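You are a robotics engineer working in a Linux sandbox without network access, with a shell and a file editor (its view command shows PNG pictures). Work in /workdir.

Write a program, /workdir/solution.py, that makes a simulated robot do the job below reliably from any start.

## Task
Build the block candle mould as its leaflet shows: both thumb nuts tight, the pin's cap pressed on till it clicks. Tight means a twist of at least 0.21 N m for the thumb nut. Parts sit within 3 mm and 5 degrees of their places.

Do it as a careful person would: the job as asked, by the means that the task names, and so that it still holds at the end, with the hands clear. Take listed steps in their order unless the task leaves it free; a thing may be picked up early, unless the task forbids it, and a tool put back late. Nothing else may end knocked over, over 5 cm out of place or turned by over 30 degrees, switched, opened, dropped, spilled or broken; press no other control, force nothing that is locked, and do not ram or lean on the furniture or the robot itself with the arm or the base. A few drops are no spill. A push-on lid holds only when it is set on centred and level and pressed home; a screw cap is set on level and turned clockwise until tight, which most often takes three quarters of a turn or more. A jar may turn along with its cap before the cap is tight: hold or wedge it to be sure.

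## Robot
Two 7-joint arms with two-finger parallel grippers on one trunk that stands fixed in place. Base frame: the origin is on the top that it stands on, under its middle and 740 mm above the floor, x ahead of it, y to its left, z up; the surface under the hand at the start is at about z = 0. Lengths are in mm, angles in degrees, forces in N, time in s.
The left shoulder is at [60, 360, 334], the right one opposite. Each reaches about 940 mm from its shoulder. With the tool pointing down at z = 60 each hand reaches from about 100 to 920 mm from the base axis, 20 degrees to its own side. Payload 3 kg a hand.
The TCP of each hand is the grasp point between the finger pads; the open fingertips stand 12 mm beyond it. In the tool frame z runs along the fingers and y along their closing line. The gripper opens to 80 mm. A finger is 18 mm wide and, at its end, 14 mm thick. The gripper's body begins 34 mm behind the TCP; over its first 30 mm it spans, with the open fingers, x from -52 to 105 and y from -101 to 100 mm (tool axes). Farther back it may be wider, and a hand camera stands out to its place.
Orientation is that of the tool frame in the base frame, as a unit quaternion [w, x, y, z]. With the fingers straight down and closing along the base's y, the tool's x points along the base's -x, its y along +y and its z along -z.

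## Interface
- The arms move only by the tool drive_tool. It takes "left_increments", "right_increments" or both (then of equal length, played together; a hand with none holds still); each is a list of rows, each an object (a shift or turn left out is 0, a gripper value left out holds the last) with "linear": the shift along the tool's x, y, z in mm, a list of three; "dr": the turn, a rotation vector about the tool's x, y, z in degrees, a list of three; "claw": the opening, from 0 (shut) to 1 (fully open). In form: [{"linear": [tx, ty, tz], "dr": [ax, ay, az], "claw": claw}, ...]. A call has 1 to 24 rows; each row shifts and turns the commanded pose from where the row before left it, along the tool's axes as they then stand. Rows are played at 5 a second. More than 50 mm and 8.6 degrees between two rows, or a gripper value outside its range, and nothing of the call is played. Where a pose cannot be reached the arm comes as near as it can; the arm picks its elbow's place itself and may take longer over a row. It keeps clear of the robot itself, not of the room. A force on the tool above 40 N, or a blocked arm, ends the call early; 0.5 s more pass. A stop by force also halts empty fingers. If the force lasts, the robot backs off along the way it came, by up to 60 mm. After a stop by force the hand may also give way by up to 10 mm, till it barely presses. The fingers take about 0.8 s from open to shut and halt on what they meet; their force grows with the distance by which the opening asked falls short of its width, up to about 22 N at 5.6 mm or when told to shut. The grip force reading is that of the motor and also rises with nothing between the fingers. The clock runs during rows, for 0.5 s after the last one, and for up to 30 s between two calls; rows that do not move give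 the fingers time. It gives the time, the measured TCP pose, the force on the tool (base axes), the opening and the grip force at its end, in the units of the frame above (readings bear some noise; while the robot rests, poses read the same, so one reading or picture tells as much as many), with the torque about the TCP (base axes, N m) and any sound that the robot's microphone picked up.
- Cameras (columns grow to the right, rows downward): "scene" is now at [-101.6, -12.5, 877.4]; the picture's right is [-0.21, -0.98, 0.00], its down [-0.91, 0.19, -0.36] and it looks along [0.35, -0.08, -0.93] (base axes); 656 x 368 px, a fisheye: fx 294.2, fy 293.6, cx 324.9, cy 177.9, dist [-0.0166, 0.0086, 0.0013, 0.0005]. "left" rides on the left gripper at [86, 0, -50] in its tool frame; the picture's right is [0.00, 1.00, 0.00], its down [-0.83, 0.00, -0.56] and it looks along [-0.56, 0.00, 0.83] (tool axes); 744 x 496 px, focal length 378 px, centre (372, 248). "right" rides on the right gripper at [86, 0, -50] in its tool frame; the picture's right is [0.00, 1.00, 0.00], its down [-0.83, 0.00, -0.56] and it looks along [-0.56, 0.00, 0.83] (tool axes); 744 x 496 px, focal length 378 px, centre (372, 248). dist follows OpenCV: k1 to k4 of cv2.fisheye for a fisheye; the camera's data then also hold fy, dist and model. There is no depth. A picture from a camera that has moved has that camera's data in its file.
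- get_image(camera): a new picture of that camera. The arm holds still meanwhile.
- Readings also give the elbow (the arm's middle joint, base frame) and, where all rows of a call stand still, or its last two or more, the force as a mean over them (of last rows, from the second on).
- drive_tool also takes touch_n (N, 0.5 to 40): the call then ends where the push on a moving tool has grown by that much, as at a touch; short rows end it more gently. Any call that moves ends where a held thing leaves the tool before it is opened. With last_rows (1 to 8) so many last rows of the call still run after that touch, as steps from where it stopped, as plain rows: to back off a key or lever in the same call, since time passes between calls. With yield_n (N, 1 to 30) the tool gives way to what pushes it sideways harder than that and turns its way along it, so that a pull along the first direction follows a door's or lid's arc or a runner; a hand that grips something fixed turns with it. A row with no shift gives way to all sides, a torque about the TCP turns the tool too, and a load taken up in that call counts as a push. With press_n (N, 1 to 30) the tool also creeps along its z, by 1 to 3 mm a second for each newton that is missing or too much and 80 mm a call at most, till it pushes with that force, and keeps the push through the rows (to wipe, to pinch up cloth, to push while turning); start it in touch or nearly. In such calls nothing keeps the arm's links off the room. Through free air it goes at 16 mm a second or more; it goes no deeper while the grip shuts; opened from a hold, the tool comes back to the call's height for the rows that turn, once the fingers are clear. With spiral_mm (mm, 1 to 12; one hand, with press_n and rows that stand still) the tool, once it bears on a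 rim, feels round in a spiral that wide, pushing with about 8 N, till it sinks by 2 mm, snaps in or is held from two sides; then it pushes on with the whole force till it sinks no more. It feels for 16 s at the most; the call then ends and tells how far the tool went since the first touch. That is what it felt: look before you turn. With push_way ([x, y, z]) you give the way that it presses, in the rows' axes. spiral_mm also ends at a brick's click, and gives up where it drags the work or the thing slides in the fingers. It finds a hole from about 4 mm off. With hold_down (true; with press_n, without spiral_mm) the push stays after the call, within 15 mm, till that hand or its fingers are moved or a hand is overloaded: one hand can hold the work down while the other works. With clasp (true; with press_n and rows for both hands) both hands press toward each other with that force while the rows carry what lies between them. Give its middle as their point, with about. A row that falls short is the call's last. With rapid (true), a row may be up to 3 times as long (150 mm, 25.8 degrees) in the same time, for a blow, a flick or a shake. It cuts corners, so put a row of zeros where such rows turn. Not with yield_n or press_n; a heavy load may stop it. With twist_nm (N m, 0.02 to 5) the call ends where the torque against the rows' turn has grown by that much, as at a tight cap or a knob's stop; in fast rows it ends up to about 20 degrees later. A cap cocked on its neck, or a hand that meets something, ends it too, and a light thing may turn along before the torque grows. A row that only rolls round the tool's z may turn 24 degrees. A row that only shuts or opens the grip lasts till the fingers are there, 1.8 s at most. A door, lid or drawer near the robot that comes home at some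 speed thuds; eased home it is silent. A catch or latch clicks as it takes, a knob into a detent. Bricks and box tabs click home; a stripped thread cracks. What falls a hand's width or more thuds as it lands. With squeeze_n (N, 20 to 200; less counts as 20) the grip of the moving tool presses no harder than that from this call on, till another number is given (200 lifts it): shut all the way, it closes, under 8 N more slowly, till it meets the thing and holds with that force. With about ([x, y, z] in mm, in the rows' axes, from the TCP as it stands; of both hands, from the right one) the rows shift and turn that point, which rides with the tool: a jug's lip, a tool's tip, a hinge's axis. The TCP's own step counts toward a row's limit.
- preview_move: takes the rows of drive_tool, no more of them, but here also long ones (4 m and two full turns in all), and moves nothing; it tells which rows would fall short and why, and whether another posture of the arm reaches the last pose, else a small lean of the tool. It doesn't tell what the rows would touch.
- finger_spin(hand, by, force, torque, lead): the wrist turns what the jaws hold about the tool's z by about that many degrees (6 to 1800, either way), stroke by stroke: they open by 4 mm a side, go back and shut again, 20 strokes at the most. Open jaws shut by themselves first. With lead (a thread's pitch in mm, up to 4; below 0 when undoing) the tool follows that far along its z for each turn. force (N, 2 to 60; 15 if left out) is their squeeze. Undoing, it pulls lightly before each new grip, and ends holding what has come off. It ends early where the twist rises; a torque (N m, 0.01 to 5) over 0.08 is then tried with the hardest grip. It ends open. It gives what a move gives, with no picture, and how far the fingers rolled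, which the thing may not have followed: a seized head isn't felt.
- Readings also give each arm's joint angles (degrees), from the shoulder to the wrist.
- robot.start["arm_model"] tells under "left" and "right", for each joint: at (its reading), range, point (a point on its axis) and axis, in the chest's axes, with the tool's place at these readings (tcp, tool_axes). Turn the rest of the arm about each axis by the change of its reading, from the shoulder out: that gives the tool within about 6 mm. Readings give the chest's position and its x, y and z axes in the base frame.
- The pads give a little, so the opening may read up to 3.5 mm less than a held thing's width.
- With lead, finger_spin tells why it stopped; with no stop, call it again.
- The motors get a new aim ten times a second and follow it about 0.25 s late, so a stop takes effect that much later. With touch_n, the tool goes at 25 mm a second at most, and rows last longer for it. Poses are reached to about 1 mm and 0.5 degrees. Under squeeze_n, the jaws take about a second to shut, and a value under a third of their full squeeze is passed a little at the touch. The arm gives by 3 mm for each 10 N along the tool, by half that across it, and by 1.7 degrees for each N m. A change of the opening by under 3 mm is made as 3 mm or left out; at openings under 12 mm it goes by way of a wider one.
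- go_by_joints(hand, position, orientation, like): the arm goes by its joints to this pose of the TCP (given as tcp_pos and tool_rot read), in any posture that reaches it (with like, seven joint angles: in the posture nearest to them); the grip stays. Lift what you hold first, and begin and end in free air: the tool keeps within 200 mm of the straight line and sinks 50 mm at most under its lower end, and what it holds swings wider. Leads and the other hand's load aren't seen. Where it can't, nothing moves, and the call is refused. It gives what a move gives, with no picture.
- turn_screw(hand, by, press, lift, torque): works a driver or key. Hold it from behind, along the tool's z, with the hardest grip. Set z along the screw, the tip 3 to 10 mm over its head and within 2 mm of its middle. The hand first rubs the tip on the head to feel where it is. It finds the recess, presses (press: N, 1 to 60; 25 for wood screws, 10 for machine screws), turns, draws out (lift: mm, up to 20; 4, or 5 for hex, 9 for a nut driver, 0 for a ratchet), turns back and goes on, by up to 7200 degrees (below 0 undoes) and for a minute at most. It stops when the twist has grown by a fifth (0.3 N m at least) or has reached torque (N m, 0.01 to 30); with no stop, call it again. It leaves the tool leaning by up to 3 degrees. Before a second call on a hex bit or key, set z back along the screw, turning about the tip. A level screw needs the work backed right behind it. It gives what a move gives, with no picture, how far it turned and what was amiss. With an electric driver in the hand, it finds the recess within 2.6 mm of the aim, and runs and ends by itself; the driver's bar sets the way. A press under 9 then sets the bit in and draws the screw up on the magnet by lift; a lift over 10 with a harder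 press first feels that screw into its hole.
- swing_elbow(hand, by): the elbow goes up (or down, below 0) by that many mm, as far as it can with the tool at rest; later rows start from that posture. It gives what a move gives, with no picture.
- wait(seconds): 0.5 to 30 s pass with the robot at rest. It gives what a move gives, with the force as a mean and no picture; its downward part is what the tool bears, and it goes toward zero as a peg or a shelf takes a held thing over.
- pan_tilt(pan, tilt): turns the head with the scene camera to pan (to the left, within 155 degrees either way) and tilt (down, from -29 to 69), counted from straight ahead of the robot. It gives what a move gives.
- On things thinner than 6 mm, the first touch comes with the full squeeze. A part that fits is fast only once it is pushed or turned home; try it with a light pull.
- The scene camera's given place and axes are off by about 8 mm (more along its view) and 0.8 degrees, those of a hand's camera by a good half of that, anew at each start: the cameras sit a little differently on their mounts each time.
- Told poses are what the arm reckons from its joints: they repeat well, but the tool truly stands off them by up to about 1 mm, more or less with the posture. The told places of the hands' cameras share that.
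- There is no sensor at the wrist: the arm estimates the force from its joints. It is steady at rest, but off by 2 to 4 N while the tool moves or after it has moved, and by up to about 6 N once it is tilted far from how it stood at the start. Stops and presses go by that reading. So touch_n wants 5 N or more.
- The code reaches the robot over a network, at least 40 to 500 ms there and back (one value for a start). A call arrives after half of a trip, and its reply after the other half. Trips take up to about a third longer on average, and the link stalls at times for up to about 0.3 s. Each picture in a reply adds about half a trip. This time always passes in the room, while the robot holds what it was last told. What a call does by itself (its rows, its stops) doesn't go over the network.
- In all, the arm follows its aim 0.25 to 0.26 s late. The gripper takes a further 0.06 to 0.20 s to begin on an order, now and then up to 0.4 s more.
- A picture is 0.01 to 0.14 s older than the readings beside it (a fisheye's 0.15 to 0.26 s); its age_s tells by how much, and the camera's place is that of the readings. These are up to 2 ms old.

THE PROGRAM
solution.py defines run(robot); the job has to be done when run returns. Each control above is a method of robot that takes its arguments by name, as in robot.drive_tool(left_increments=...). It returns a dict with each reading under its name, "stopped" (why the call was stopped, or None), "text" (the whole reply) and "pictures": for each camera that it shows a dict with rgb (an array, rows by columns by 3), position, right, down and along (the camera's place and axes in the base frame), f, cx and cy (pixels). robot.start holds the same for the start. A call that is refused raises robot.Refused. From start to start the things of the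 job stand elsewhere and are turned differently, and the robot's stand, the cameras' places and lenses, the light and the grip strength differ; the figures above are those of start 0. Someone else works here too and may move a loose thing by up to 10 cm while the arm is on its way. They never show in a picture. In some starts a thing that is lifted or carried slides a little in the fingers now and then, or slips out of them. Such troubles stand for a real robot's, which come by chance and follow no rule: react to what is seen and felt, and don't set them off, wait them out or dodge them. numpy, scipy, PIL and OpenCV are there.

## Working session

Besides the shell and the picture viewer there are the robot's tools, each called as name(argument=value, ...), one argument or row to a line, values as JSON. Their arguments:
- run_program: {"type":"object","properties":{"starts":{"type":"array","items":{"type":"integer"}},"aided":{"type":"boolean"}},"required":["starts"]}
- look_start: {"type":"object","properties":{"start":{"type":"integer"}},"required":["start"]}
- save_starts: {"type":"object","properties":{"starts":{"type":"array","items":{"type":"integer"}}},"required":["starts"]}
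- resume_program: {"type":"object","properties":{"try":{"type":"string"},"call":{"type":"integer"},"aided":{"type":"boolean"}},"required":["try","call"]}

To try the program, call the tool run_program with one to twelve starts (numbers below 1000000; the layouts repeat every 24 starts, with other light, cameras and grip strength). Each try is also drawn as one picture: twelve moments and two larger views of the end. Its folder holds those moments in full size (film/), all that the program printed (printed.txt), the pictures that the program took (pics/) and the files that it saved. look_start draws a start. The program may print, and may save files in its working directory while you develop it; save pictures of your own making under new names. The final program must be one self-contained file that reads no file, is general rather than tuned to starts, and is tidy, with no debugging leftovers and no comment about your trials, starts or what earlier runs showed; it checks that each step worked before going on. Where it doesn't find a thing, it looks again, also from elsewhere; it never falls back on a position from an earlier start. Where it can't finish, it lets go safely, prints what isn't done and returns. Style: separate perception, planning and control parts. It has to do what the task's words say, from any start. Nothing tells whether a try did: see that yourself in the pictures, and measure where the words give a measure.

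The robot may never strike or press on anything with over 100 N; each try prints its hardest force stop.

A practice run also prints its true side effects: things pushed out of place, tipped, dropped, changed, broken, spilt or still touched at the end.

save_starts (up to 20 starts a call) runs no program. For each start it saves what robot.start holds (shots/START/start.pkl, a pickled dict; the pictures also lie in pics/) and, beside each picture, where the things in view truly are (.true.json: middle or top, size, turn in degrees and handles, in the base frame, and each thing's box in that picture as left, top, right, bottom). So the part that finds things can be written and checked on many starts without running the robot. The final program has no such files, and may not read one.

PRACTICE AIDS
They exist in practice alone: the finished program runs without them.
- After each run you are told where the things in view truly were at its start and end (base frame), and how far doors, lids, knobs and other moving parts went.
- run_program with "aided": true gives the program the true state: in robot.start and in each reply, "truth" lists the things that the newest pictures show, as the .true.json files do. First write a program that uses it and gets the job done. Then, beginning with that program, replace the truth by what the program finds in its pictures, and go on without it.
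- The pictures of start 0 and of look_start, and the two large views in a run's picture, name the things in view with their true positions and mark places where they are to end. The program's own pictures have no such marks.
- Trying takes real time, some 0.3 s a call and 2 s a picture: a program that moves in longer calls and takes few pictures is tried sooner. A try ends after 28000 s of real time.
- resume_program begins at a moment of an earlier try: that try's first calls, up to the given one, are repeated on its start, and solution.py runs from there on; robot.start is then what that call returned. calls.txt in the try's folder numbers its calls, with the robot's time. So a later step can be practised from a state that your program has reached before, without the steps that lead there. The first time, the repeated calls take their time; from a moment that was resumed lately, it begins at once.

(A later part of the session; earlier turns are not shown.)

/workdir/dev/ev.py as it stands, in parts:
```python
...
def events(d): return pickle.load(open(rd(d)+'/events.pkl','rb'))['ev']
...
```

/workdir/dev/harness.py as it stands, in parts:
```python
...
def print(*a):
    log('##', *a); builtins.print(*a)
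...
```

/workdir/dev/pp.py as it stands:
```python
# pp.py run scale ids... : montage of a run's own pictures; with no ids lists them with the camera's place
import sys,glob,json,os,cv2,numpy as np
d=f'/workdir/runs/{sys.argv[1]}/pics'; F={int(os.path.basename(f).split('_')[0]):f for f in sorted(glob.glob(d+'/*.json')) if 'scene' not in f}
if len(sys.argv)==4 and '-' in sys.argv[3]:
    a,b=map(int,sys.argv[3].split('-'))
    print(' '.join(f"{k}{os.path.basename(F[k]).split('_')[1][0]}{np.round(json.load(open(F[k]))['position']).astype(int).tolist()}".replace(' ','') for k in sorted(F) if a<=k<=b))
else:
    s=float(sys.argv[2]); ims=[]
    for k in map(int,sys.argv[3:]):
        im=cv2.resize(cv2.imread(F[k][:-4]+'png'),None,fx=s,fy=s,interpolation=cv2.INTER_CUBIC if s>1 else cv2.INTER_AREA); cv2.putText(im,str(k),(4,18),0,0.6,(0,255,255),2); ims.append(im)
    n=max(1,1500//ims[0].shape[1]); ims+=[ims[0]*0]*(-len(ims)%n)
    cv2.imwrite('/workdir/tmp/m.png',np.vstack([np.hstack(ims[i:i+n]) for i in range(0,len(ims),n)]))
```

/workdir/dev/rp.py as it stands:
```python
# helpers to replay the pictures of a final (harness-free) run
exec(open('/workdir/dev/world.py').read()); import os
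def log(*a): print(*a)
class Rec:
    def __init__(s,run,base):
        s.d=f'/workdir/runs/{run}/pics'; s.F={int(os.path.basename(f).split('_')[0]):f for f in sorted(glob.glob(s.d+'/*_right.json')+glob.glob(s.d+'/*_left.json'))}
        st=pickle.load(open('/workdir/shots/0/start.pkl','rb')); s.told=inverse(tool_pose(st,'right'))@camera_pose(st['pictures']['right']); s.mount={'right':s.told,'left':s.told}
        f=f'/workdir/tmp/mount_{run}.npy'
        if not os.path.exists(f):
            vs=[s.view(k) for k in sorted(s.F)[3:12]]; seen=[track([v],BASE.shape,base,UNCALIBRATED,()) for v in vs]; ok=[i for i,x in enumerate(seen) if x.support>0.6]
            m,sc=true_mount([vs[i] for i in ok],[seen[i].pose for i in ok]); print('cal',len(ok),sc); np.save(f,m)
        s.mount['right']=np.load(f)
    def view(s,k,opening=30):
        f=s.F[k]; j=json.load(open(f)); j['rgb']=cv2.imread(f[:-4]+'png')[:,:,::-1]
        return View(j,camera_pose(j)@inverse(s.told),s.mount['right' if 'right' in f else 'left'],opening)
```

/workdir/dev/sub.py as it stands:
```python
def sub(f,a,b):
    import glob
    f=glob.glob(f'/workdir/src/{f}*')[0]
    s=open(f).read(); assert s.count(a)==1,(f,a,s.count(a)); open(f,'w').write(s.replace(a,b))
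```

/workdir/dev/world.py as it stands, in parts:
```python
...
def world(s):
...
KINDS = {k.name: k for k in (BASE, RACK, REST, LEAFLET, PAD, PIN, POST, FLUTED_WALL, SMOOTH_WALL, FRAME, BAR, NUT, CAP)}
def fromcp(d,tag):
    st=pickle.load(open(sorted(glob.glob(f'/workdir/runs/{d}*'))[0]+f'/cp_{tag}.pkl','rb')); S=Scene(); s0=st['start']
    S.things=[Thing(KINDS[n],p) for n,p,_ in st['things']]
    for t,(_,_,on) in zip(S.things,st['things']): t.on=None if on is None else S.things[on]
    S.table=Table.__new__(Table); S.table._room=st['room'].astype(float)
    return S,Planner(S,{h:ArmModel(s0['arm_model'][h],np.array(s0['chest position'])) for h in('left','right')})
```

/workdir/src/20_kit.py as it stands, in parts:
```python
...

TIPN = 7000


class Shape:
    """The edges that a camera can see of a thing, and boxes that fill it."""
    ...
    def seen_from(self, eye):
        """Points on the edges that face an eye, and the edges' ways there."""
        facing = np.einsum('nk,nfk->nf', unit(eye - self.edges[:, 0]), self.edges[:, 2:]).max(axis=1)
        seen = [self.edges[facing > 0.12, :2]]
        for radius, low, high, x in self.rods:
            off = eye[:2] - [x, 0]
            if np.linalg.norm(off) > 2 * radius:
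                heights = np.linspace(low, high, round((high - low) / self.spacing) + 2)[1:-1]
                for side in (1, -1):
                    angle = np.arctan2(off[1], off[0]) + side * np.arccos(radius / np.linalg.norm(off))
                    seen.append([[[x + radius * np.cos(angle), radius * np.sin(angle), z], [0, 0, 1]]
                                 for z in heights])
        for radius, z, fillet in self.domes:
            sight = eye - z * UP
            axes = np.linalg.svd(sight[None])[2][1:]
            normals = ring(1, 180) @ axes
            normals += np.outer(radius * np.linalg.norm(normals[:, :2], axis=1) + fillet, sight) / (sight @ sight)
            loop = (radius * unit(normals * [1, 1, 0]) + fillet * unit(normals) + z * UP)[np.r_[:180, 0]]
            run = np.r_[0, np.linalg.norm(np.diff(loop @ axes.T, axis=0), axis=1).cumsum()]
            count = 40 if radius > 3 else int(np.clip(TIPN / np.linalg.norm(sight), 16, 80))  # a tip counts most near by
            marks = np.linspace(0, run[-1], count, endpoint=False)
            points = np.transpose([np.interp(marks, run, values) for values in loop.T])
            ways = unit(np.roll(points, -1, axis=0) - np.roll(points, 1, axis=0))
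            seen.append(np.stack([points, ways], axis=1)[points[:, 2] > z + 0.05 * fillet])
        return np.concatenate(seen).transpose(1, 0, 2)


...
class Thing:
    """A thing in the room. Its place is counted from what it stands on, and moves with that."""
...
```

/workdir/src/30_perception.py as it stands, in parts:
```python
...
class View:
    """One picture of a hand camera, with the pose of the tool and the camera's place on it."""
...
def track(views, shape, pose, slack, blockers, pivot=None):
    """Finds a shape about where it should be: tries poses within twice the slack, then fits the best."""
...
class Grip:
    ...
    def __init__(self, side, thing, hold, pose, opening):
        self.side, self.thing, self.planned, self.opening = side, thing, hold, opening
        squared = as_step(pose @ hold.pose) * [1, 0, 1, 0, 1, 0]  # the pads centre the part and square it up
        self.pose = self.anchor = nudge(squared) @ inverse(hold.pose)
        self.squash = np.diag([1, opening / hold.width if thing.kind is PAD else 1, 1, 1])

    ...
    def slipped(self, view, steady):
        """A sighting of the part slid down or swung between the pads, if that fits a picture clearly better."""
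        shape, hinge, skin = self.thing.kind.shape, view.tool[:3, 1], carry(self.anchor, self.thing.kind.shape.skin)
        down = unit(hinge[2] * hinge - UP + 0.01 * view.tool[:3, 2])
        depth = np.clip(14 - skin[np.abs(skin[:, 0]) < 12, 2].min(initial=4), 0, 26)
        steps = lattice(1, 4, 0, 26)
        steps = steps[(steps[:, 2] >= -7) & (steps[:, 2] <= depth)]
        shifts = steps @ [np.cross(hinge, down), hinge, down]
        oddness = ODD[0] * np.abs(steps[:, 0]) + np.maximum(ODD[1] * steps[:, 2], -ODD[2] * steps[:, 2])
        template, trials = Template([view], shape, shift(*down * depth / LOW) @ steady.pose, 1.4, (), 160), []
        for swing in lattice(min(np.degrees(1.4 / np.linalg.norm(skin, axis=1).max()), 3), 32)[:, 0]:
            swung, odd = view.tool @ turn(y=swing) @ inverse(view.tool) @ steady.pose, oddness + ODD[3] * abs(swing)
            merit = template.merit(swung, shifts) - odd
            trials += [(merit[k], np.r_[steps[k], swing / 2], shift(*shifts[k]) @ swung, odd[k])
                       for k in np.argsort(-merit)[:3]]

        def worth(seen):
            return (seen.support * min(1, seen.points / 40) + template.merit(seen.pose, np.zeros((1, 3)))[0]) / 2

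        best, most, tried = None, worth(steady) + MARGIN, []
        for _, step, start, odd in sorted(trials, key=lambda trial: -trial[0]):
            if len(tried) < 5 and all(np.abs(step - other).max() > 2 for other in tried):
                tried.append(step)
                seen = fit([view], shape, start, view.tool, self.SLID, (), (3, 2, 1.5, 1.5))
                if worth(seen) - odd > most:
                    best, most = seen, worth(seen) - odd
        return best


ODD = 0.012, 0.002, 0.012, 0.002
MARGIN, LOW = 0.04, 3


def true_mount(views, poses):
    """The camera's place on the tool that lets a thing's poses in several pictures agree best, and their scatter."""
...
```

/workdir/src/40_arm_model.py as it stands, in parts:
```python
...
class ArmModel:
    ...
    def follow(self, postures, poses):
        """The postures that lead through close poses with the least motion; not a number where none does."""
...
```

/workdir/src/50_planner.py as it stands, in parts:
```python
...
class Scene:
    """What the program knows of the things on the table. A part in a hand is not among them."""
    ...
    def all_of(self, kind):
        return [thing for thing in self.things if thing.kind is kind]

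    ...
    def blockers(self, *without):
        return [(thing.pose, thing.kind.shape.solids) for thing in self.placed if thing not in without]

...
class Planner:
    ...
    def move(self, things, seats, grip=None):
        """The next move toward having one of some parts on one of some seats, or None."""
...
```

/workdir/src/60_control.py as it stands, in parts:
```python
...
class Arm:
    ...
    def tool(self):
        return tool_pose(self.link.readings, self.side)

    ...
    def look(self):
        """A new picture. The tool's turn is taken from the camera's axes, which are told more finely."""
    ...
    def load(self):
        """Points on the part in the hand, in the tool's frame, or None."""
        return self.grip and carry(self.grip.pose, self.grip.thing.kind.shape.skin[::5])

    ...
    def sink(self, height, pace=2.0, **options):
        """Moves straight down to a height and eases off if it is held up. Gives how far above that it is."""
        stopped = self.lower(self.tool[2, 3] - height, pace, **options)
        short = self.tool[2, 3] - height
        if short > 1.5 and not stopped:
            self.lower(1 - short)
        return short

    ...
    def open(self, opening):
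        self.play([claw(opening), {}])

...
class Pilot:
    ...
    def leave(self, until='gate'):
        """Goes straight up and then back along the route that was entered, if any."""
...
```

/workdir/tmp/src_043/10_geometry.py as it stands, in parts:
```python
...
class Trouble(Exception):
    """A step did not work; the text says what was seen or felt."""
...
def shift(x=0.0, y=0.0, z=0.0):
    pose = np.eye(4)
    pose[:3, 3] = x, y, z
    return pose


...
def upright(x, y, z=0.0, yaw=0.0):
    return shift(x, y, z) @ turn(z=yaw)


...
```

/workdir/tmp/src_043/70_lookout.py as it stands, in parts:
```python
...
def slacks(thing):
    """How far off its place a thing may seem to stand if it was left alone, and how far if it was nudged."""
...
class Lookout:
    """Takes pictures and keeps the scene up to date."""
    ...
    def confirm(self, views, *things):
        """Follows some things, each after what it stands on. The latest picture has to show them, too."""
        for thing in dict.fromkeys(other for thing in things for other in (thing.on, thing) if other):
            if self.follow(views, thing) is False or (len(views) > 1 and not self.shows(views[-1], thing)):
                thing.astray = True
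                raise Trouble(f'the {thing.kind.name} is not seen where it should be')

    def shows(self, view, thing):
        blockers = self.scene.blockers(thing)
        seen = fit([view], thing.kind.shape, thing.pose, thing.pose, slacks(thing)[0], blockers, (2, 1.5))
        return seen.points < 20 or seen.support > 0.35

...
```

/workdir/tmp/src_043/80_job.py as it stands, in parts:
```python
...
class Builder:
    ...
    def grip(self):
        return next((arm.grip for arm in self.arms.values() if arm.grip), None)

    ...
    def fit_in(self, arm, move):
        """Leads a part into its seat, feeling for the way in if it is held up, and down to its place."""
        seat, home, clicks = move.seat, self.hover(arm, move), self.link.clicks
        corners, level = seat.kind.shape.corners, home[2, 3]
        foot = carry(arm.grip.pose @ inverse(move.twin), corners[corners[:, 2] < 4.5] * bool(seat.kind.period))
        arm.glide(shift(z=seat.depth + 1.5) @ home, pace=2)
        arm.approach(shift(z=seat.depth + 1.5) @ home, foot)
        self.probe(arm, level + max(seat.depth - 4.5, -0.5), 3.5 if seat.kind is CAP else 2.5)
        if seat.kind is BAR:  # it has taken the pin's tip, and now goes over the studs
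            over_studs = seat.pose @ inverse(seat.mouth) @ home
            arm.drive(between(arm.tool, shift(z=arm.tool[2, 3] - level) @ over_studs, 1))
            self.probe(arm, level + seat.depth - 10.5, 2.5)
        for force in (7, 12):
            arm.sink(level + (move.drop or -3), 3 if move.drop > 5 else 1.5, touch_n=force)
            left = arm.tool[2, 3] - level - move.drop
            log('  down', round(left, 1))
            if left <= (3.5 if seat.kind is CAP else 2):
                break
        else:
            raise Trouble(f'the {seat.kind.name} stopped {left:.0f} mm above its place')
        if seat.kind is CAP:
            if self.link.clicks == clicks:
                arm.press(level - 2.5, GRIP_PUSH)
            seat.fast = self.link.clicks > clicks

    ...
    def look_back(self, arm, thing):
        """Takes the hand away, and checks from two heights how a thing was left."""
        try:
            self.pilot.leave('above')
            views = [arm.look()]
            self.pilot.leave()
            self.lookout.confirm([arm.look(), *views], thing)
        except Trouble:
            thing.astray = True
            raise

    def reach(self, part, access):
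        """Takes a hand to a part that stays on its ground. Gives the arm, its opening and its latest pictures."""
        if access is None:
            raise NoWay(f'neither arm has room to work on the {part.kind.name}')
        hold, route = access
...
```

```bash
cd /workdir && python3 - <<'E'
exec(open('/workdir/dev/sub.py').read())
sub('20',"int(np.clip(TIPN / np.linalg.norm(sight), 16, 80))  # a tip counts most near by","int(np.clip(7000 / np.linalg.norm(sight), 16, 80))  # more on a tip near by")
sub('20',"TIPN = 7000\n\n\n","")
sub('30',"ODD = 0.012, 0.002, 0.012, 0.002\nMARGIN, LOW = 0.04, 3\n\n\n","")
sub('30',"oddness = ODD[0] * np.abs(steps[:, 0]) + np.maximum(ODD[1] * steps[:, 2], -ODD[2] * steps[:, 2])","oddness = 0.012 * np.abs(steps[:, 0]) + np.maximum(0.002 * steps[:, 2], -0.012 * steps[:, 2])")
sub('30',"depth / LOW","depth / 3"); sub('30',"ODD[3]","0.002"); sub('30',"+ MARGIN","+ 0.04")
E
cat > tmp/e8.py <<'E'
exec(open('/workdir/dev/world.py').read()); import os,re
from collections import defaultdict
R=defaultdict(list); low=[]
for d in sorted(glob.glob('/workdir/runs/038_*')+glob.glob('/workdir/runs/040_*'))[int(sys.argv[1])::2]:
    E=pickle.load(open(d+'/events.pkl','rb'))['ev']; V={v[0]:v for e in E for v in e['views']}
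    for k in range(1,11):
        if not os.path.exists(f'{d}/cp_{k}.pkl'): continue
        st=pickle.load(open(f'{d}/cp_{k}.pkl','rb')); S,P=fromcp(d.split('/')[-1]+'',k) if False else (Scene(),None)
        S.things=[Thing(KINDS[n],p) for n,p,_ in st['things']]
        for t,(_,_,on) in zip(S.things,st['things']): t.on=None if on is None else S.things[on]
        ns=[n for n in sorted(V) if n<=st['call']][-2:]
        vs=[View(dict(rgb=cv2.imread(f'{d}/v{n}.png')[:,:,::-1],f=V[n][1][0],cx=V[n][1][1],cy=V[n][1][2]),*V[n][2:]) for n in ns]
        Lk=Lookout(S,None,None); Lk.follow(vs,S.all_of(BASE)[0])
        for j,(i,_) in enumerate(st['seats']):
            if i is None: continue
            t=S.things[i]; s=track(vs,t.kind.shape,t.anchor,slacks(t)[0],S.blockers(t))
            if s.points>=20:
                R[t.kind.name,'new' if j==k else 'old'].append(s.support)
                if s.support<0.45: low.append(f"{d[-7:]}:{k}:{t.kind.name[:4]}{j} {s.support:.2f}/{s.points}")
for k,v in sorted(R.items()): print(k,len(v),np.percentile(v,[0,2,10,50]).round(2))
print(low)
E
cat > tmp/e9.py <<'E'
exec(open('/workdir/dev/rp.py').read())
R=Rec('043_start86',upright(304,-81,0,-91)); base=Thing(BASE,upright(304,-81,0,-91)); S=Scene(); pad=Thing(PAD,shift(z=17),base); pin=Thing(PIN,shift(z=26),base); S.things=[base,pad,pin]
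ks=[k for k in sorted(R.F) if 170<=k<=260]; Lk=Lookout(S,None,None)
for a,b in zip(ks,ks[1:]):
    vs=[R.view(a,13),R.view(b,13)]
    if min(np.linalg.norm(v.eye[:2]-[304,-81]) for v in vs)>170: continue
    Lk.follow(vs,base); s=track(vs,PIN.shape,pin.anchor,slacks(pin)[0],S.blockers(pin)); w=track(vs,PIN.shape,pin.anchor,slacks(pin)[1],S.blockers(pin)); print(a,b,vs[0].eye.round(),round(s.support,2),round(w.support,2),s.points)
E
export OMP_NUM_THREADS=1; (python3 tmp/e8.py 0 > tmp/o1.txt &); python3 tmp/e9.py; python3 tmp/e8.py 1; sleep 5; cat tmp/o1.txt
```

```text
172 174 [ 272. -155.  259.] 0.45 0.42 231
174 179 [ 273. -156.  387.] 0.56 0.61 110
190 196 [376. 168. 383.] 0.54 0.76 109
196 198 [ 252. -115.  383.] 0.33 0.38 241
198 200 [ 252. -115.  219.] 0.3 0.37 267
200 202 [ 251. -116.  179.] 0.33 0.31 274
202 213 [ 252. -116.  169.] 0.31 0.36 267
213 215 [ 253. -115.  220.] 0.33 0.46 241
215 222 [ 251. -116.  382.] 0.34 0.45 214
233 237 [415. 255. 382.] 0.38 0.44 192
237 239 [428. -46. 383.] 0.29 0.27 208
239 241 [428. -47. 219.] 0.29 0.3 170
241 243 [428. -45. 178.] 0.37 0.43 117
243 252 [428. -47. 170.] 0.33 0.36 148
252 254 [428. -46. 219.] 0.27 0.31 202
254 260 [428. -46. 383.] 0.33 0.47 108
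('fluted wall', 'new') 16 [0.48 0.49 0.53 0.69]
('fluted wall', 'old') 45 [0.48 0.5  0.55 0.68]
('frame', 'new') 7 [0.69 0.69 0.73 0.77]
('pad', 'old') 82 [0.49 0.66 0.76 0.87]
('pin', 'new') 9 [0.66 0.68 0.73 0.82]
('pin', 'old') 73 [0.61 0.65 0.71 0.86]
('post', 'new') 35 [0.62 0.7  0.75 0.84]
('post', 'old') 191 [0.45 0.65 0.75 0.87]
('smooth wall', 'new') 15 [0.74 0.74 0.74 0.84]
('smooth wall', 'old') 6 [0.75 0.75 0.76 0.83]
[]
('fluted wall', 'new') 19 [0.64 0.64 0.65 0.7 ]
('fluted wall', 'old') 53 [0.19 0.37 0.56 0.67]
('frame', 'new') 9 [0.7  0.71 0.72 0.77]
('pad', 'old') 96 [0.63 0.67 0.72 0.84]
('pin', 'new') 10 [0.67 0.69 0.74 0.84]
('pin', 'old') 86 [0.62 0.69 0.77 0.86]
('post', 'new') 40 [0.75 0.77 0.79 0.86]
('post', 'old') 237 [0.57 0.71 0.78 0.88]
('smooth wall', 'new') 18 [0.63 0.64 0.68 0.82]
('smooth wall', 'old') 11 [0.65 0.68 0.77 0.81]
['start56:10:flut7 0.36/25', 'start15:10:flut7 0.19/26']
```

```bash
cd /workdir && python3 - <<'E'
exec(open('/workdir/dev/sub.py').read())
sub('80','''            views = [arm.look()]
            self.pilot.leave()
            self.lookout.confirm([arm.look(), *views], thing)
        except Trouble:
            thing.astray = True
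            raise
''','''            views = [arm.look()]
            self.pilot.leave()
            views.insert(0, arm.look())
            self.lookout.confirm(views, thing)
        except Trouble:
            thing.astray = True
            raise
        for pin in self.scene.all_of(PIN):
            if thing.kind in RACKED and thing.on and pin.on is thing.on:
                self.lookout.confirm_upright(views, pin)
''')
sub('70','''    def shows(self, view, thing):''','''    def confirm_upright(self, views, pin):
        """A stricter check on the pin, which from one side can look much the same once it has toppled."""
        seen = track(views, PIN.shape, pin.anchor, slacks(pin)[0], self.scene.blockers(pin))
        if seen.points >= 80 and seen.support < 0.53:
            pin.astray = True
            raise Trouble('the pin is not seen standing')

    def shows(self, view, thing):''')
sub('80','''        for force in (7, 12):
            arm.sink(level + (move.drop or -3), 3 if move.drop > 5 else 1.5, touch_n=force)
            left = arm.tool[2, 3] - level - move.drop
            log('  down', round(left, 1))
            if left <= (3.5 if seat.kind is CAP else 2):
                break
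        else:
            raise Trouble(f'the {seat.kind.name} stopped {left:.0f} mm above its place')
''','''        for force in (7, 12):
            arm.sink(level + (move.drop or -3), 3 if move.drop > 5 else 1.5, touch_n=force)
            left = arm.tool[2, 3] - level - move.drop
            log('  down', round(left, 1))
            if left <= (3.5 if seat.kind is CAP else 2):
                break
        else:
            arm.grip.stops += 1
            if arm.grip.stops < 2 or seat.kind not in RACKED:  # else it is let go, and the pictures tell how it sits
                raise Trouble(f'the {seat.kind.name} stopped {left:.0f} mm above its place')
''')
sub('30','''        self.squash = np.diag''','''        self.stops = 0  # how often the part has stopped above its place
        self.squash = np.diag''')
E
python3 dev/pp.py 043_start73 1 780-1500; tail -1 runs/043_start73/calls.txt
```

```text
781r[368,-428,413] 783r[368,-428,331] 785r[367,-429,291] 787r[367,-429,282] 796r[368,-428,331] 798r[368,-429,412] 803r[156,-179,424] 805r[155,-178,250] 807r[155,-178,209] 813r[157,-180,423] 817r[332,-467,423] 819r[332,-467,345] 821r[332,-467,303] 823r[331,-466,294] 834r[332,-467,344] 836r[331,-466,423] 844r[412,-653,381] 846r[411,-653,140] 848r[410,-654,100] 854r[411,-653,382] 862r[363,-395,381] 864r[364,-395,258] 866r[363,-394,216] 868r[363,-394,207] 879r[363,-395,258] 881r[364,-395,382] 887r[326,-738,363] 889r[325,-738,123] 891r[325,-738,82] 897r[325,-737,363] 901r[462,-488,362] 905r[346,-430,600] 908r[347,-60,600] 911r[380,-413,400] 914r[309,-546,370] 917r[353,-264,370] 920r[208,-385,359] 923r[378,-644,371] 926r[485,-380,370] 929r[316,-465,359] 932r[494,-558,399] 937r[464,-490,359] 940r[445,-510,246] 942r[483,-469,246] 944r[464,-490,246] 946r[464,-491,205] 948r[464,-490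,196] 961r[464,-490,246] 963r[465,-489,360] 970r[188,-583,382] 972r[188,-583,132] 974r[188,-583,91] 980r[188,-583,382] 987r[404,-388,381] 989r[405,-387,260] 992r[404,-388,218] 994r[404,-387,210] 1002r[405,-387,260] 1004r[404,-387,382] 1009r[353,-469,381] 1011r[353,-469,262] 1013r[353,-469,221] 1108r[347,-430,600] 1112r[347,-60,600] 1115r[380,-414,400] 1118r[309,-547,370] 1121r[354,-264,370] 1124r[208,-385,360] 1127r[435,-484,370] 1130r[420,-199,370] 1133r[303,-348,359] 1136r[505,-357,399] 1144r[383,-498,381] 1146r[383,-498,262] 1148r[382,-499,220] 1165r[382,-498,262] 1171r[179,-538,398] 1173r[179,-537,149] 1175r[178,-539,110] 1181r[180,-539,398] 1187r[285,-350,398] 1189r[285,-350,279] 1191r[286,-350,238] 1193r[286,-350,229] 1201r[285,-350,279] 1203r[284,-350,398] 1208r[453,-321,340] 1210r[452,-320,222] 1212r[452,-320,183] 1303r[452,-320,223] 1311r[182,-583,398] 1313r[181,-584,150] 1315r[153,-550,107] 1321r[183,-583,398] 1326r[337,-408,398] 1329r[338,-380,284] 1331r[336,-436,283] 1333r[337,-408,283] 1335r[335,-408,242] 1337r[336,-408,232] 1355r[338,-408,284] 1357r[337,-408,399]
1292 2425.7 s go_by_joints
```

```bash
cd /workdir; ls; ls src dev; wc -l src/*
```

```text
__pycache__
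dev
log.txt
pics
runs
shots
solution.py
src
start0
tmp
dev:
ba.py
base0.py
cm.py
dims.py
env.py
ev.py
final.py
gripset.py
gs.py
harness.py
lay.py
layid.py
layouts.pkl
lg.sh
m_all.py
m_cap.py
m_drag.py
m_drop.py
m_flip.py
m_mix.py
m_near.py
m_null.py
m_nut.py
m_nut2.py
m_self.py
m_servo.py
m_short.py
m_slide.py
m_steps.py
m_survey.py
m_tw.py
meas.py
meas2.py
meas3.py
mk.py
mont.py
p_lay.py
p_over.py
p_self.py
pp.py
rp.py
sub.py
sum.sh
t_18.py
t_cap.py
t_capfit.py
t_case.py
t_fall.py
t_fallwhy.py
t_find.py
t_fit.py
t_flip.py
t_frames.py
t_grip.py
t_hard.py
t_inhand.py
t_kin.py
t_map.py
t_opt.py
t_opt2.py
t_plan.py
t_prof.py
t_reach.py
t_replay.py
t_reseek.py
t_retrack.py
t_seek.py
t_seekset.py
t_seekshow.py
t_self.py
t_selfeval.py
t_selffit.py
t_selfres.py
t_surv.py
t_surv2.py
t_tab.py
t_why.py
tr.py
world.py

src:
10_geometry.py
20_kit.py
30_perception.py
40_arm_model.py
50_planner.py
60_control.py
70_lookout.py
80_job.py
   169 src/10_geometry.py
   377 src/20_kit.py
   478 src/30_perception.py
   134 src/40_arm_model.py
   474 src/50_planner.py
   282 src/60_control.py
   261 src/70_lookout.py
   386 src/80_job.py
  2561 total
```

```bash
cd /workdir; cat src/60_control*
```

```text
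# ================================================================================================
# Control
# ================================================================================================

class Link:
    """The connection to the robot. It keeps the latest readings and counts the clicks that were heard."""

    def __init__(self, robot):
        self.robot, self.readings, self.clicks = robot, robot.start, 0

    def call(self, name, **arguments):
        try:
            reply = getattr(self.robot, name)(**arguments)
        except self.robot.Refused as refusal:
            raise Refusal(f'{name} was refused: {refusal}') from None
        if 'clock' in reply:
            self.readings = reply
        sounds = ' '.join(line for line in reply['text'].splitlines() if line.startswith('heard'))
        self.clicks += 'snap' in sounds or 'click' in sounds
        return reply


def camera_pose(picture):
    pose = shift(*picture['position'])
    pose[:3, :3] = Rotation.from_matrix(np.c_[picture['right'], picture['down'], picture['along']]).as_matrix()
    return pose


def tool_pose(readings, side):
    pose = shift(*readings[f'{side}_tcp_pos'])
    pose[:3, :3] = Rotation.from_quat(np.roll(readings[f'{side}_tool_rot'], -1)).as_matrix()
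    return pose


def rows_through(poses):
    """The rows that take the tool from the first pose through the others."""
    steps = [as_step(inverse(start) @ end) for start, end in zip(poses, poses[1:])]
    return [{'linear': step[:3].tolist(), 'dr': step[3:].tolist()} for step in steps]


def claw(opening):
    return {'claw': float(np.clip(opening / 80, 0, 1))}


class Arm:
    """One arm with its gripper and its camera."""

    def __init__(self, link, side, model, told_mount):
        self.link, self.side, self.model = link, side, model
        self.told_mount, self.mount, self.calibrated = told_mount, told_mount, False
        self.grip = None

    def reading(self, name):
        return np.array(self.link.readings[f'{self.side}_{name}'], float)

    @property
    def tool(self):
        return tool_pose(self.link.readings, self.side)

    @property
    def opening(self):
        return float(self.reading('gripper_width'))

    def look(self):
        """A new picture. The tool's turn is taken from the camera's axes, which are told more finely."""
        if self.has_lost_part:
            raise Trouble(f'the fingers of the {self.side} hand have closed to {self.opening:.0f} mm')
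        picture = self.link.call('get_image', camera=self.side)['pictures'][self.side]
        tool = camera_pose(picture) @ inverse(self.told_mount)
        tool[:3, 3] = self.reading('tcp_pos')
        view = View(picture, tool, self.mount, self.opening)
        return view if self.grip is None else self.grip.watch(view)

    @property
    def has_lost_part(self):
        return self.grip is not None and abs(self.opening - self.grip.opening) > min(3, self.grip.opening / 2)

    @property
    def load(self):
        """Points on the part in the hand, in the tool's frame, or None."""
        return self.grip and carry(self.grip.pose, self.grip.thing.kind.shape.skin[::5])

    def play(self, rows, **options):
        return self.link.call('drive_tool', **{f'{self.side}_increments': rows}, **options)

    def drive(self, poses, **options):
        """Moves the tool through poses, one to a row. Gives why it was stopped, or None."""
        rows = rows_through([self.tool, *poses])
        for first in range(0, len(rows), 24):
            stopped = self.play(rows[first:first + 24], **options)['stopped']
            if stopped:
                return stopped
        return None

    def can_reach(self, poses):
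        rows = rows_through([self.tool, *poses])
        return 'fall short' not in self.link.call('preview_move', **{f'{self.side}_increments': rows})['text']

    def glide(self, goal, pace=12.0, **options):
        """Moves the tool in a straight line through free air and lets it come to rest."""
        for _ in range(2):
            stopped = self.drive([*between(self.tool, goal, pace, 5), goal], **options)
            arrived = is_near(self.tool, goal, 2, 1.5)
            if stopped and not (arrived and 'touch_n' in options):
                raise (Trouble if self.has_lost_part else Bump)(f'the {self.side} hand was stopped: {stopped}')
            if arrived:
                return
        if not is_near(self.tool, goal, 4, 2.5):
            raise Shortfall(f'the {self.side} hand fell short of its aim')

    def approach(self, pose, points, within=0.35):
        """Comes down onto a pose, anew till some points of the tool's frame are plumb over their aims.

        The joints stick on short steps, so each correction is made on a way up and down again.
        """
        for _ in range(6):
            miss = np.linalg.norm((carry(self.tool, points) - carry(pose, points))[:, :2], axis=1).max()
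            if miss <= within:
                break
            aim = self.tool @ nudge((1 if miss > 1 else 0.7) * as_step(inverse(self.tool) @ pose))
            self.drive([shift(z=height) @ aim for height in (3, 6, 4, 2, 0)])

    def lower(self, depth, pace=2.0, **options):
        """Moves the aim straight down, or up for a depth below 0. Gives why it was stopped, or None."""
        return self.drive(between(self.tool, shift(z=-depth) @ self.tool, pace), **options)

    def sink(self, height, pace=2.0, **options):
        """Moves straight down to a height and eases off if it is held up. Gives how far above that it is."""
        stopped = self.lower(self.tool[2, 3] - height, pace, **options)
        short = self.tool[2, 3] - height
        if short > 1.5 and not stopped:
            self.lower(1 - short)
        return short

    def feel(self, reach, force):
        """Presses down and feels round in a spiral for a hole."""
        self.play([{}] * 2, press_n=force, spiral_mm=reach, push_way=(-self.tool[2, :3]).tolist())

    def press(self, height, force):
        """Presses down in short steps, no lower than a height, till something clicks, and eases off."""
        clicks, idle, aim = self.link.clicks, self.reading('wrist_force')[2], self.tool[2, 3]
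        while self.link.clicks == clicks and self.reading('wrist_force')[2] - idle < force and aim > height - 25:
            aim -= 1.2
            if self.lower(1.2):
                return
            if self.tool[2, 3] < height:
                break
        self.lower(min(aim - self.tool[2, 3], 0), 4)

    def haul(self, step):
        """Drags what the hand holds through a level step, so as not to bear down on it. Gives how far it went."""
        start, aim, grip, idle = self.tool, self.tool[:3, 3], self.opening, self.reading('wrist_force')[2]
        for _ in range(16):
            left = (step - (self.tool - start)[:3, 3]) * [1, 1, 0]
            if left @ unit(step) < 3 or self.opening < grip - 3:
                break
            rise = min((self.reading('wrist_force')[2] - idle) / 5, start[2, 3] + 1 - self.tool[2, 3])
            move = 5 * unit(left) + UP * np.clip(rise, -1, 1.5)
            stopped = self.drive(between(self.tool, shift(*move) @ self.tool, 2))
            aim = self.tool[:3, 3] if stopped else aim + move
        self.drive([shift(*self.tool[:3, 3] - aim) @ self.tool])
        return (self.tool - start)[:3, 3] * [1, 1, 0]

    def drag(self, step):
        """Bears lightly on what lies under the fingertips and slides it through a level step. Gives how far."""
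        self.sink(self.tool[2, 3] - 12, touch_n=6)
        start = self.tool
        self.drive(between(start, shift(*step) @ start, 4), press_n=8, push_way=(-start[2, :3]).tolist())
        return (self.tool - start)[:3, 3] * [1, 1, 0]

    def swing(self, posture):
        pose = self.model.frames(posture)[-1][0]
        quaternion = np.roll(Rotation.from_matrix(pose[:3, :3]).as_quat(), 1)
        reply = self.link.call('go_by_joints', hand=self.side, position=pose[:3, 3].tolist(),
                               orientation=quaternion.tolist(), like=posture.tolist())
        if reply['stopped']:
            raise Trouble(f'the {self.side} arm was stopped: {reply["stopped"]}')

    def open(self, opening):
        self.play([claw(opening), {}])

    def shut(self):
        self.open(0)


class Wrench:
    """Turns a nut clockwise with the hardest grip, stroke by stroke, from the pose that the hand has."""

    def __init__(self, arm, axis, opening):
        self.arm, self.axis, self.start, self.opening = arm, axis, arm.tool, opening

    def stroke(self, **options):
        """Grips, turns, lets go and turns back. Gives whether a twist ended the turn."""
        arm, poses = self.arm, stroke_poses(self.axis, self.start)
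        poses = [shift(z=-down) @ pose for down, pose in zip(np.linspace(0, 0.7, len(poses)), poses)]
        if not is_near(arm.tool, self.start, 1.8, 2):
            arm.glide(self.start)
        stopped = arm.play([claw(0), *rows_through(poses)], **options)['stopped']
        width, push = arm.opening, np.linalg.norm(arm.reading('wrist_force'))
        log('  stroke', options, stopped, width, round(push), round(yaw_of(self.start @ inverse(arm.tool))))
        if stopped:
            poses = [*stroke_poses(self.axis, self.start, yaw_of(self.start @ inverse(arm.tool)))[:-1], arm.tool]
        arm.play([claw(self.opening), *rows_through(poses[::-1])])
        if push > 22 or abs(width - 26.5) > 3:
            raise Trouble(f'the grip on a nut was {width:.0f} mm wide and pushed with {push:.0f} N')
        return bool(stopped)

    def tighten(self, gap, twist):
        """Runs the nut down through a gap and draws it on till the fingers slip. Gives whether it took the twist."""
        for _ in range(int((gap - 0.6) / LEAD * 360 / STROKE)):
            self.stroke()
        felt = []
        while len(felt) < 20 and sum(felt[-4:]) < 3:
            felt.append(self.stroke(twist_nm=twist))
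        for _ in range(3):
            self.stroke()
        return sum(felt[-4:]) >= 3


class Pilot:
    """Takes the arms through free air and along routes. One arm works while the other is parked."""

    def __init__(self, arms, planner):
        self.arms, self.planner, self.working, self.route = arms, planner, arms['right'], None

    def begin(self):
        for arm in self.arms.values():
            arm.glide(shift(-60, 0, max(400 - arm.tool[2, 3], 0)) @ arm.tool, pace=30)
        self.arms['left'].swing(PARKED['left'])

    def park(self):
        self.travel(self.working, PARKED[self.working.side])

    def travel(self, arm, posture):
        if self.working is not arm:
            self.park()
            self.working = arm
        start = arm.reading('joint angles')
        way = self.planner.way(arm.side, start, posture, arm.load)
        if way is None:
            raise Refusal(f'there is no free way for the {arm.side} arm')
        for end in way:
            for stage in np.linspace(start, end, int(np.abs(end - start)[:6].max() / 70) + 2)[1:]:
                self.swing(arm, start, stage)
                start = stage

    def swing(self, arm, start, end, splits=2):
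        """A swing by the joints. One that the robot refuses is made in halves."""
        try:
            arm.swing(end)
        except Refusal:
            if not splits:
                raise
            self.swing(arm, start, (start + end) / 2, splits - 1)
            self.swing(arm, (start + end) / 2, end, splits - 1)

    def enter(self, route):
        """Goes to a route's gate and has the robot check the way down from there and up again."""
        arm, way = self.arms[route.side], [route.above, route.lifted, route.work, *route.stroke[::-4][::-1]]
        try:
            self.travel(arm, route.posture)
            arm.play([{}])
            if not arm.can_reach([*way, *way[-2::-1], route.gate]):
                raise Refusal(f'the {arm.side} arm would fall short on its way down')
        except Refusal:
            self.planner.refused.append(route)
            raise
        self.route = route

    def leave(self, until='gate'):
        """Goes straight up and then back along the route that was entered, if any."""
        arm, route = self.working, self.route
        if route is not None:
            stages = [(shift(z=route.lifted[2, 3] - arm.tool[2, 3]) @ arm.tool, 6), (route.above, 12)]
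            for goal, pace in stages + [(route.gate, 20)] * (until == 'gate'):
                if goal is route.gate or arm.tool[2, 3] < goal[2, 3] - 3:
                    with contextlib.suppress(Shortfall):
                        arm.glide(goal, pace)
            if until == 'gate':
                self.route = None
```

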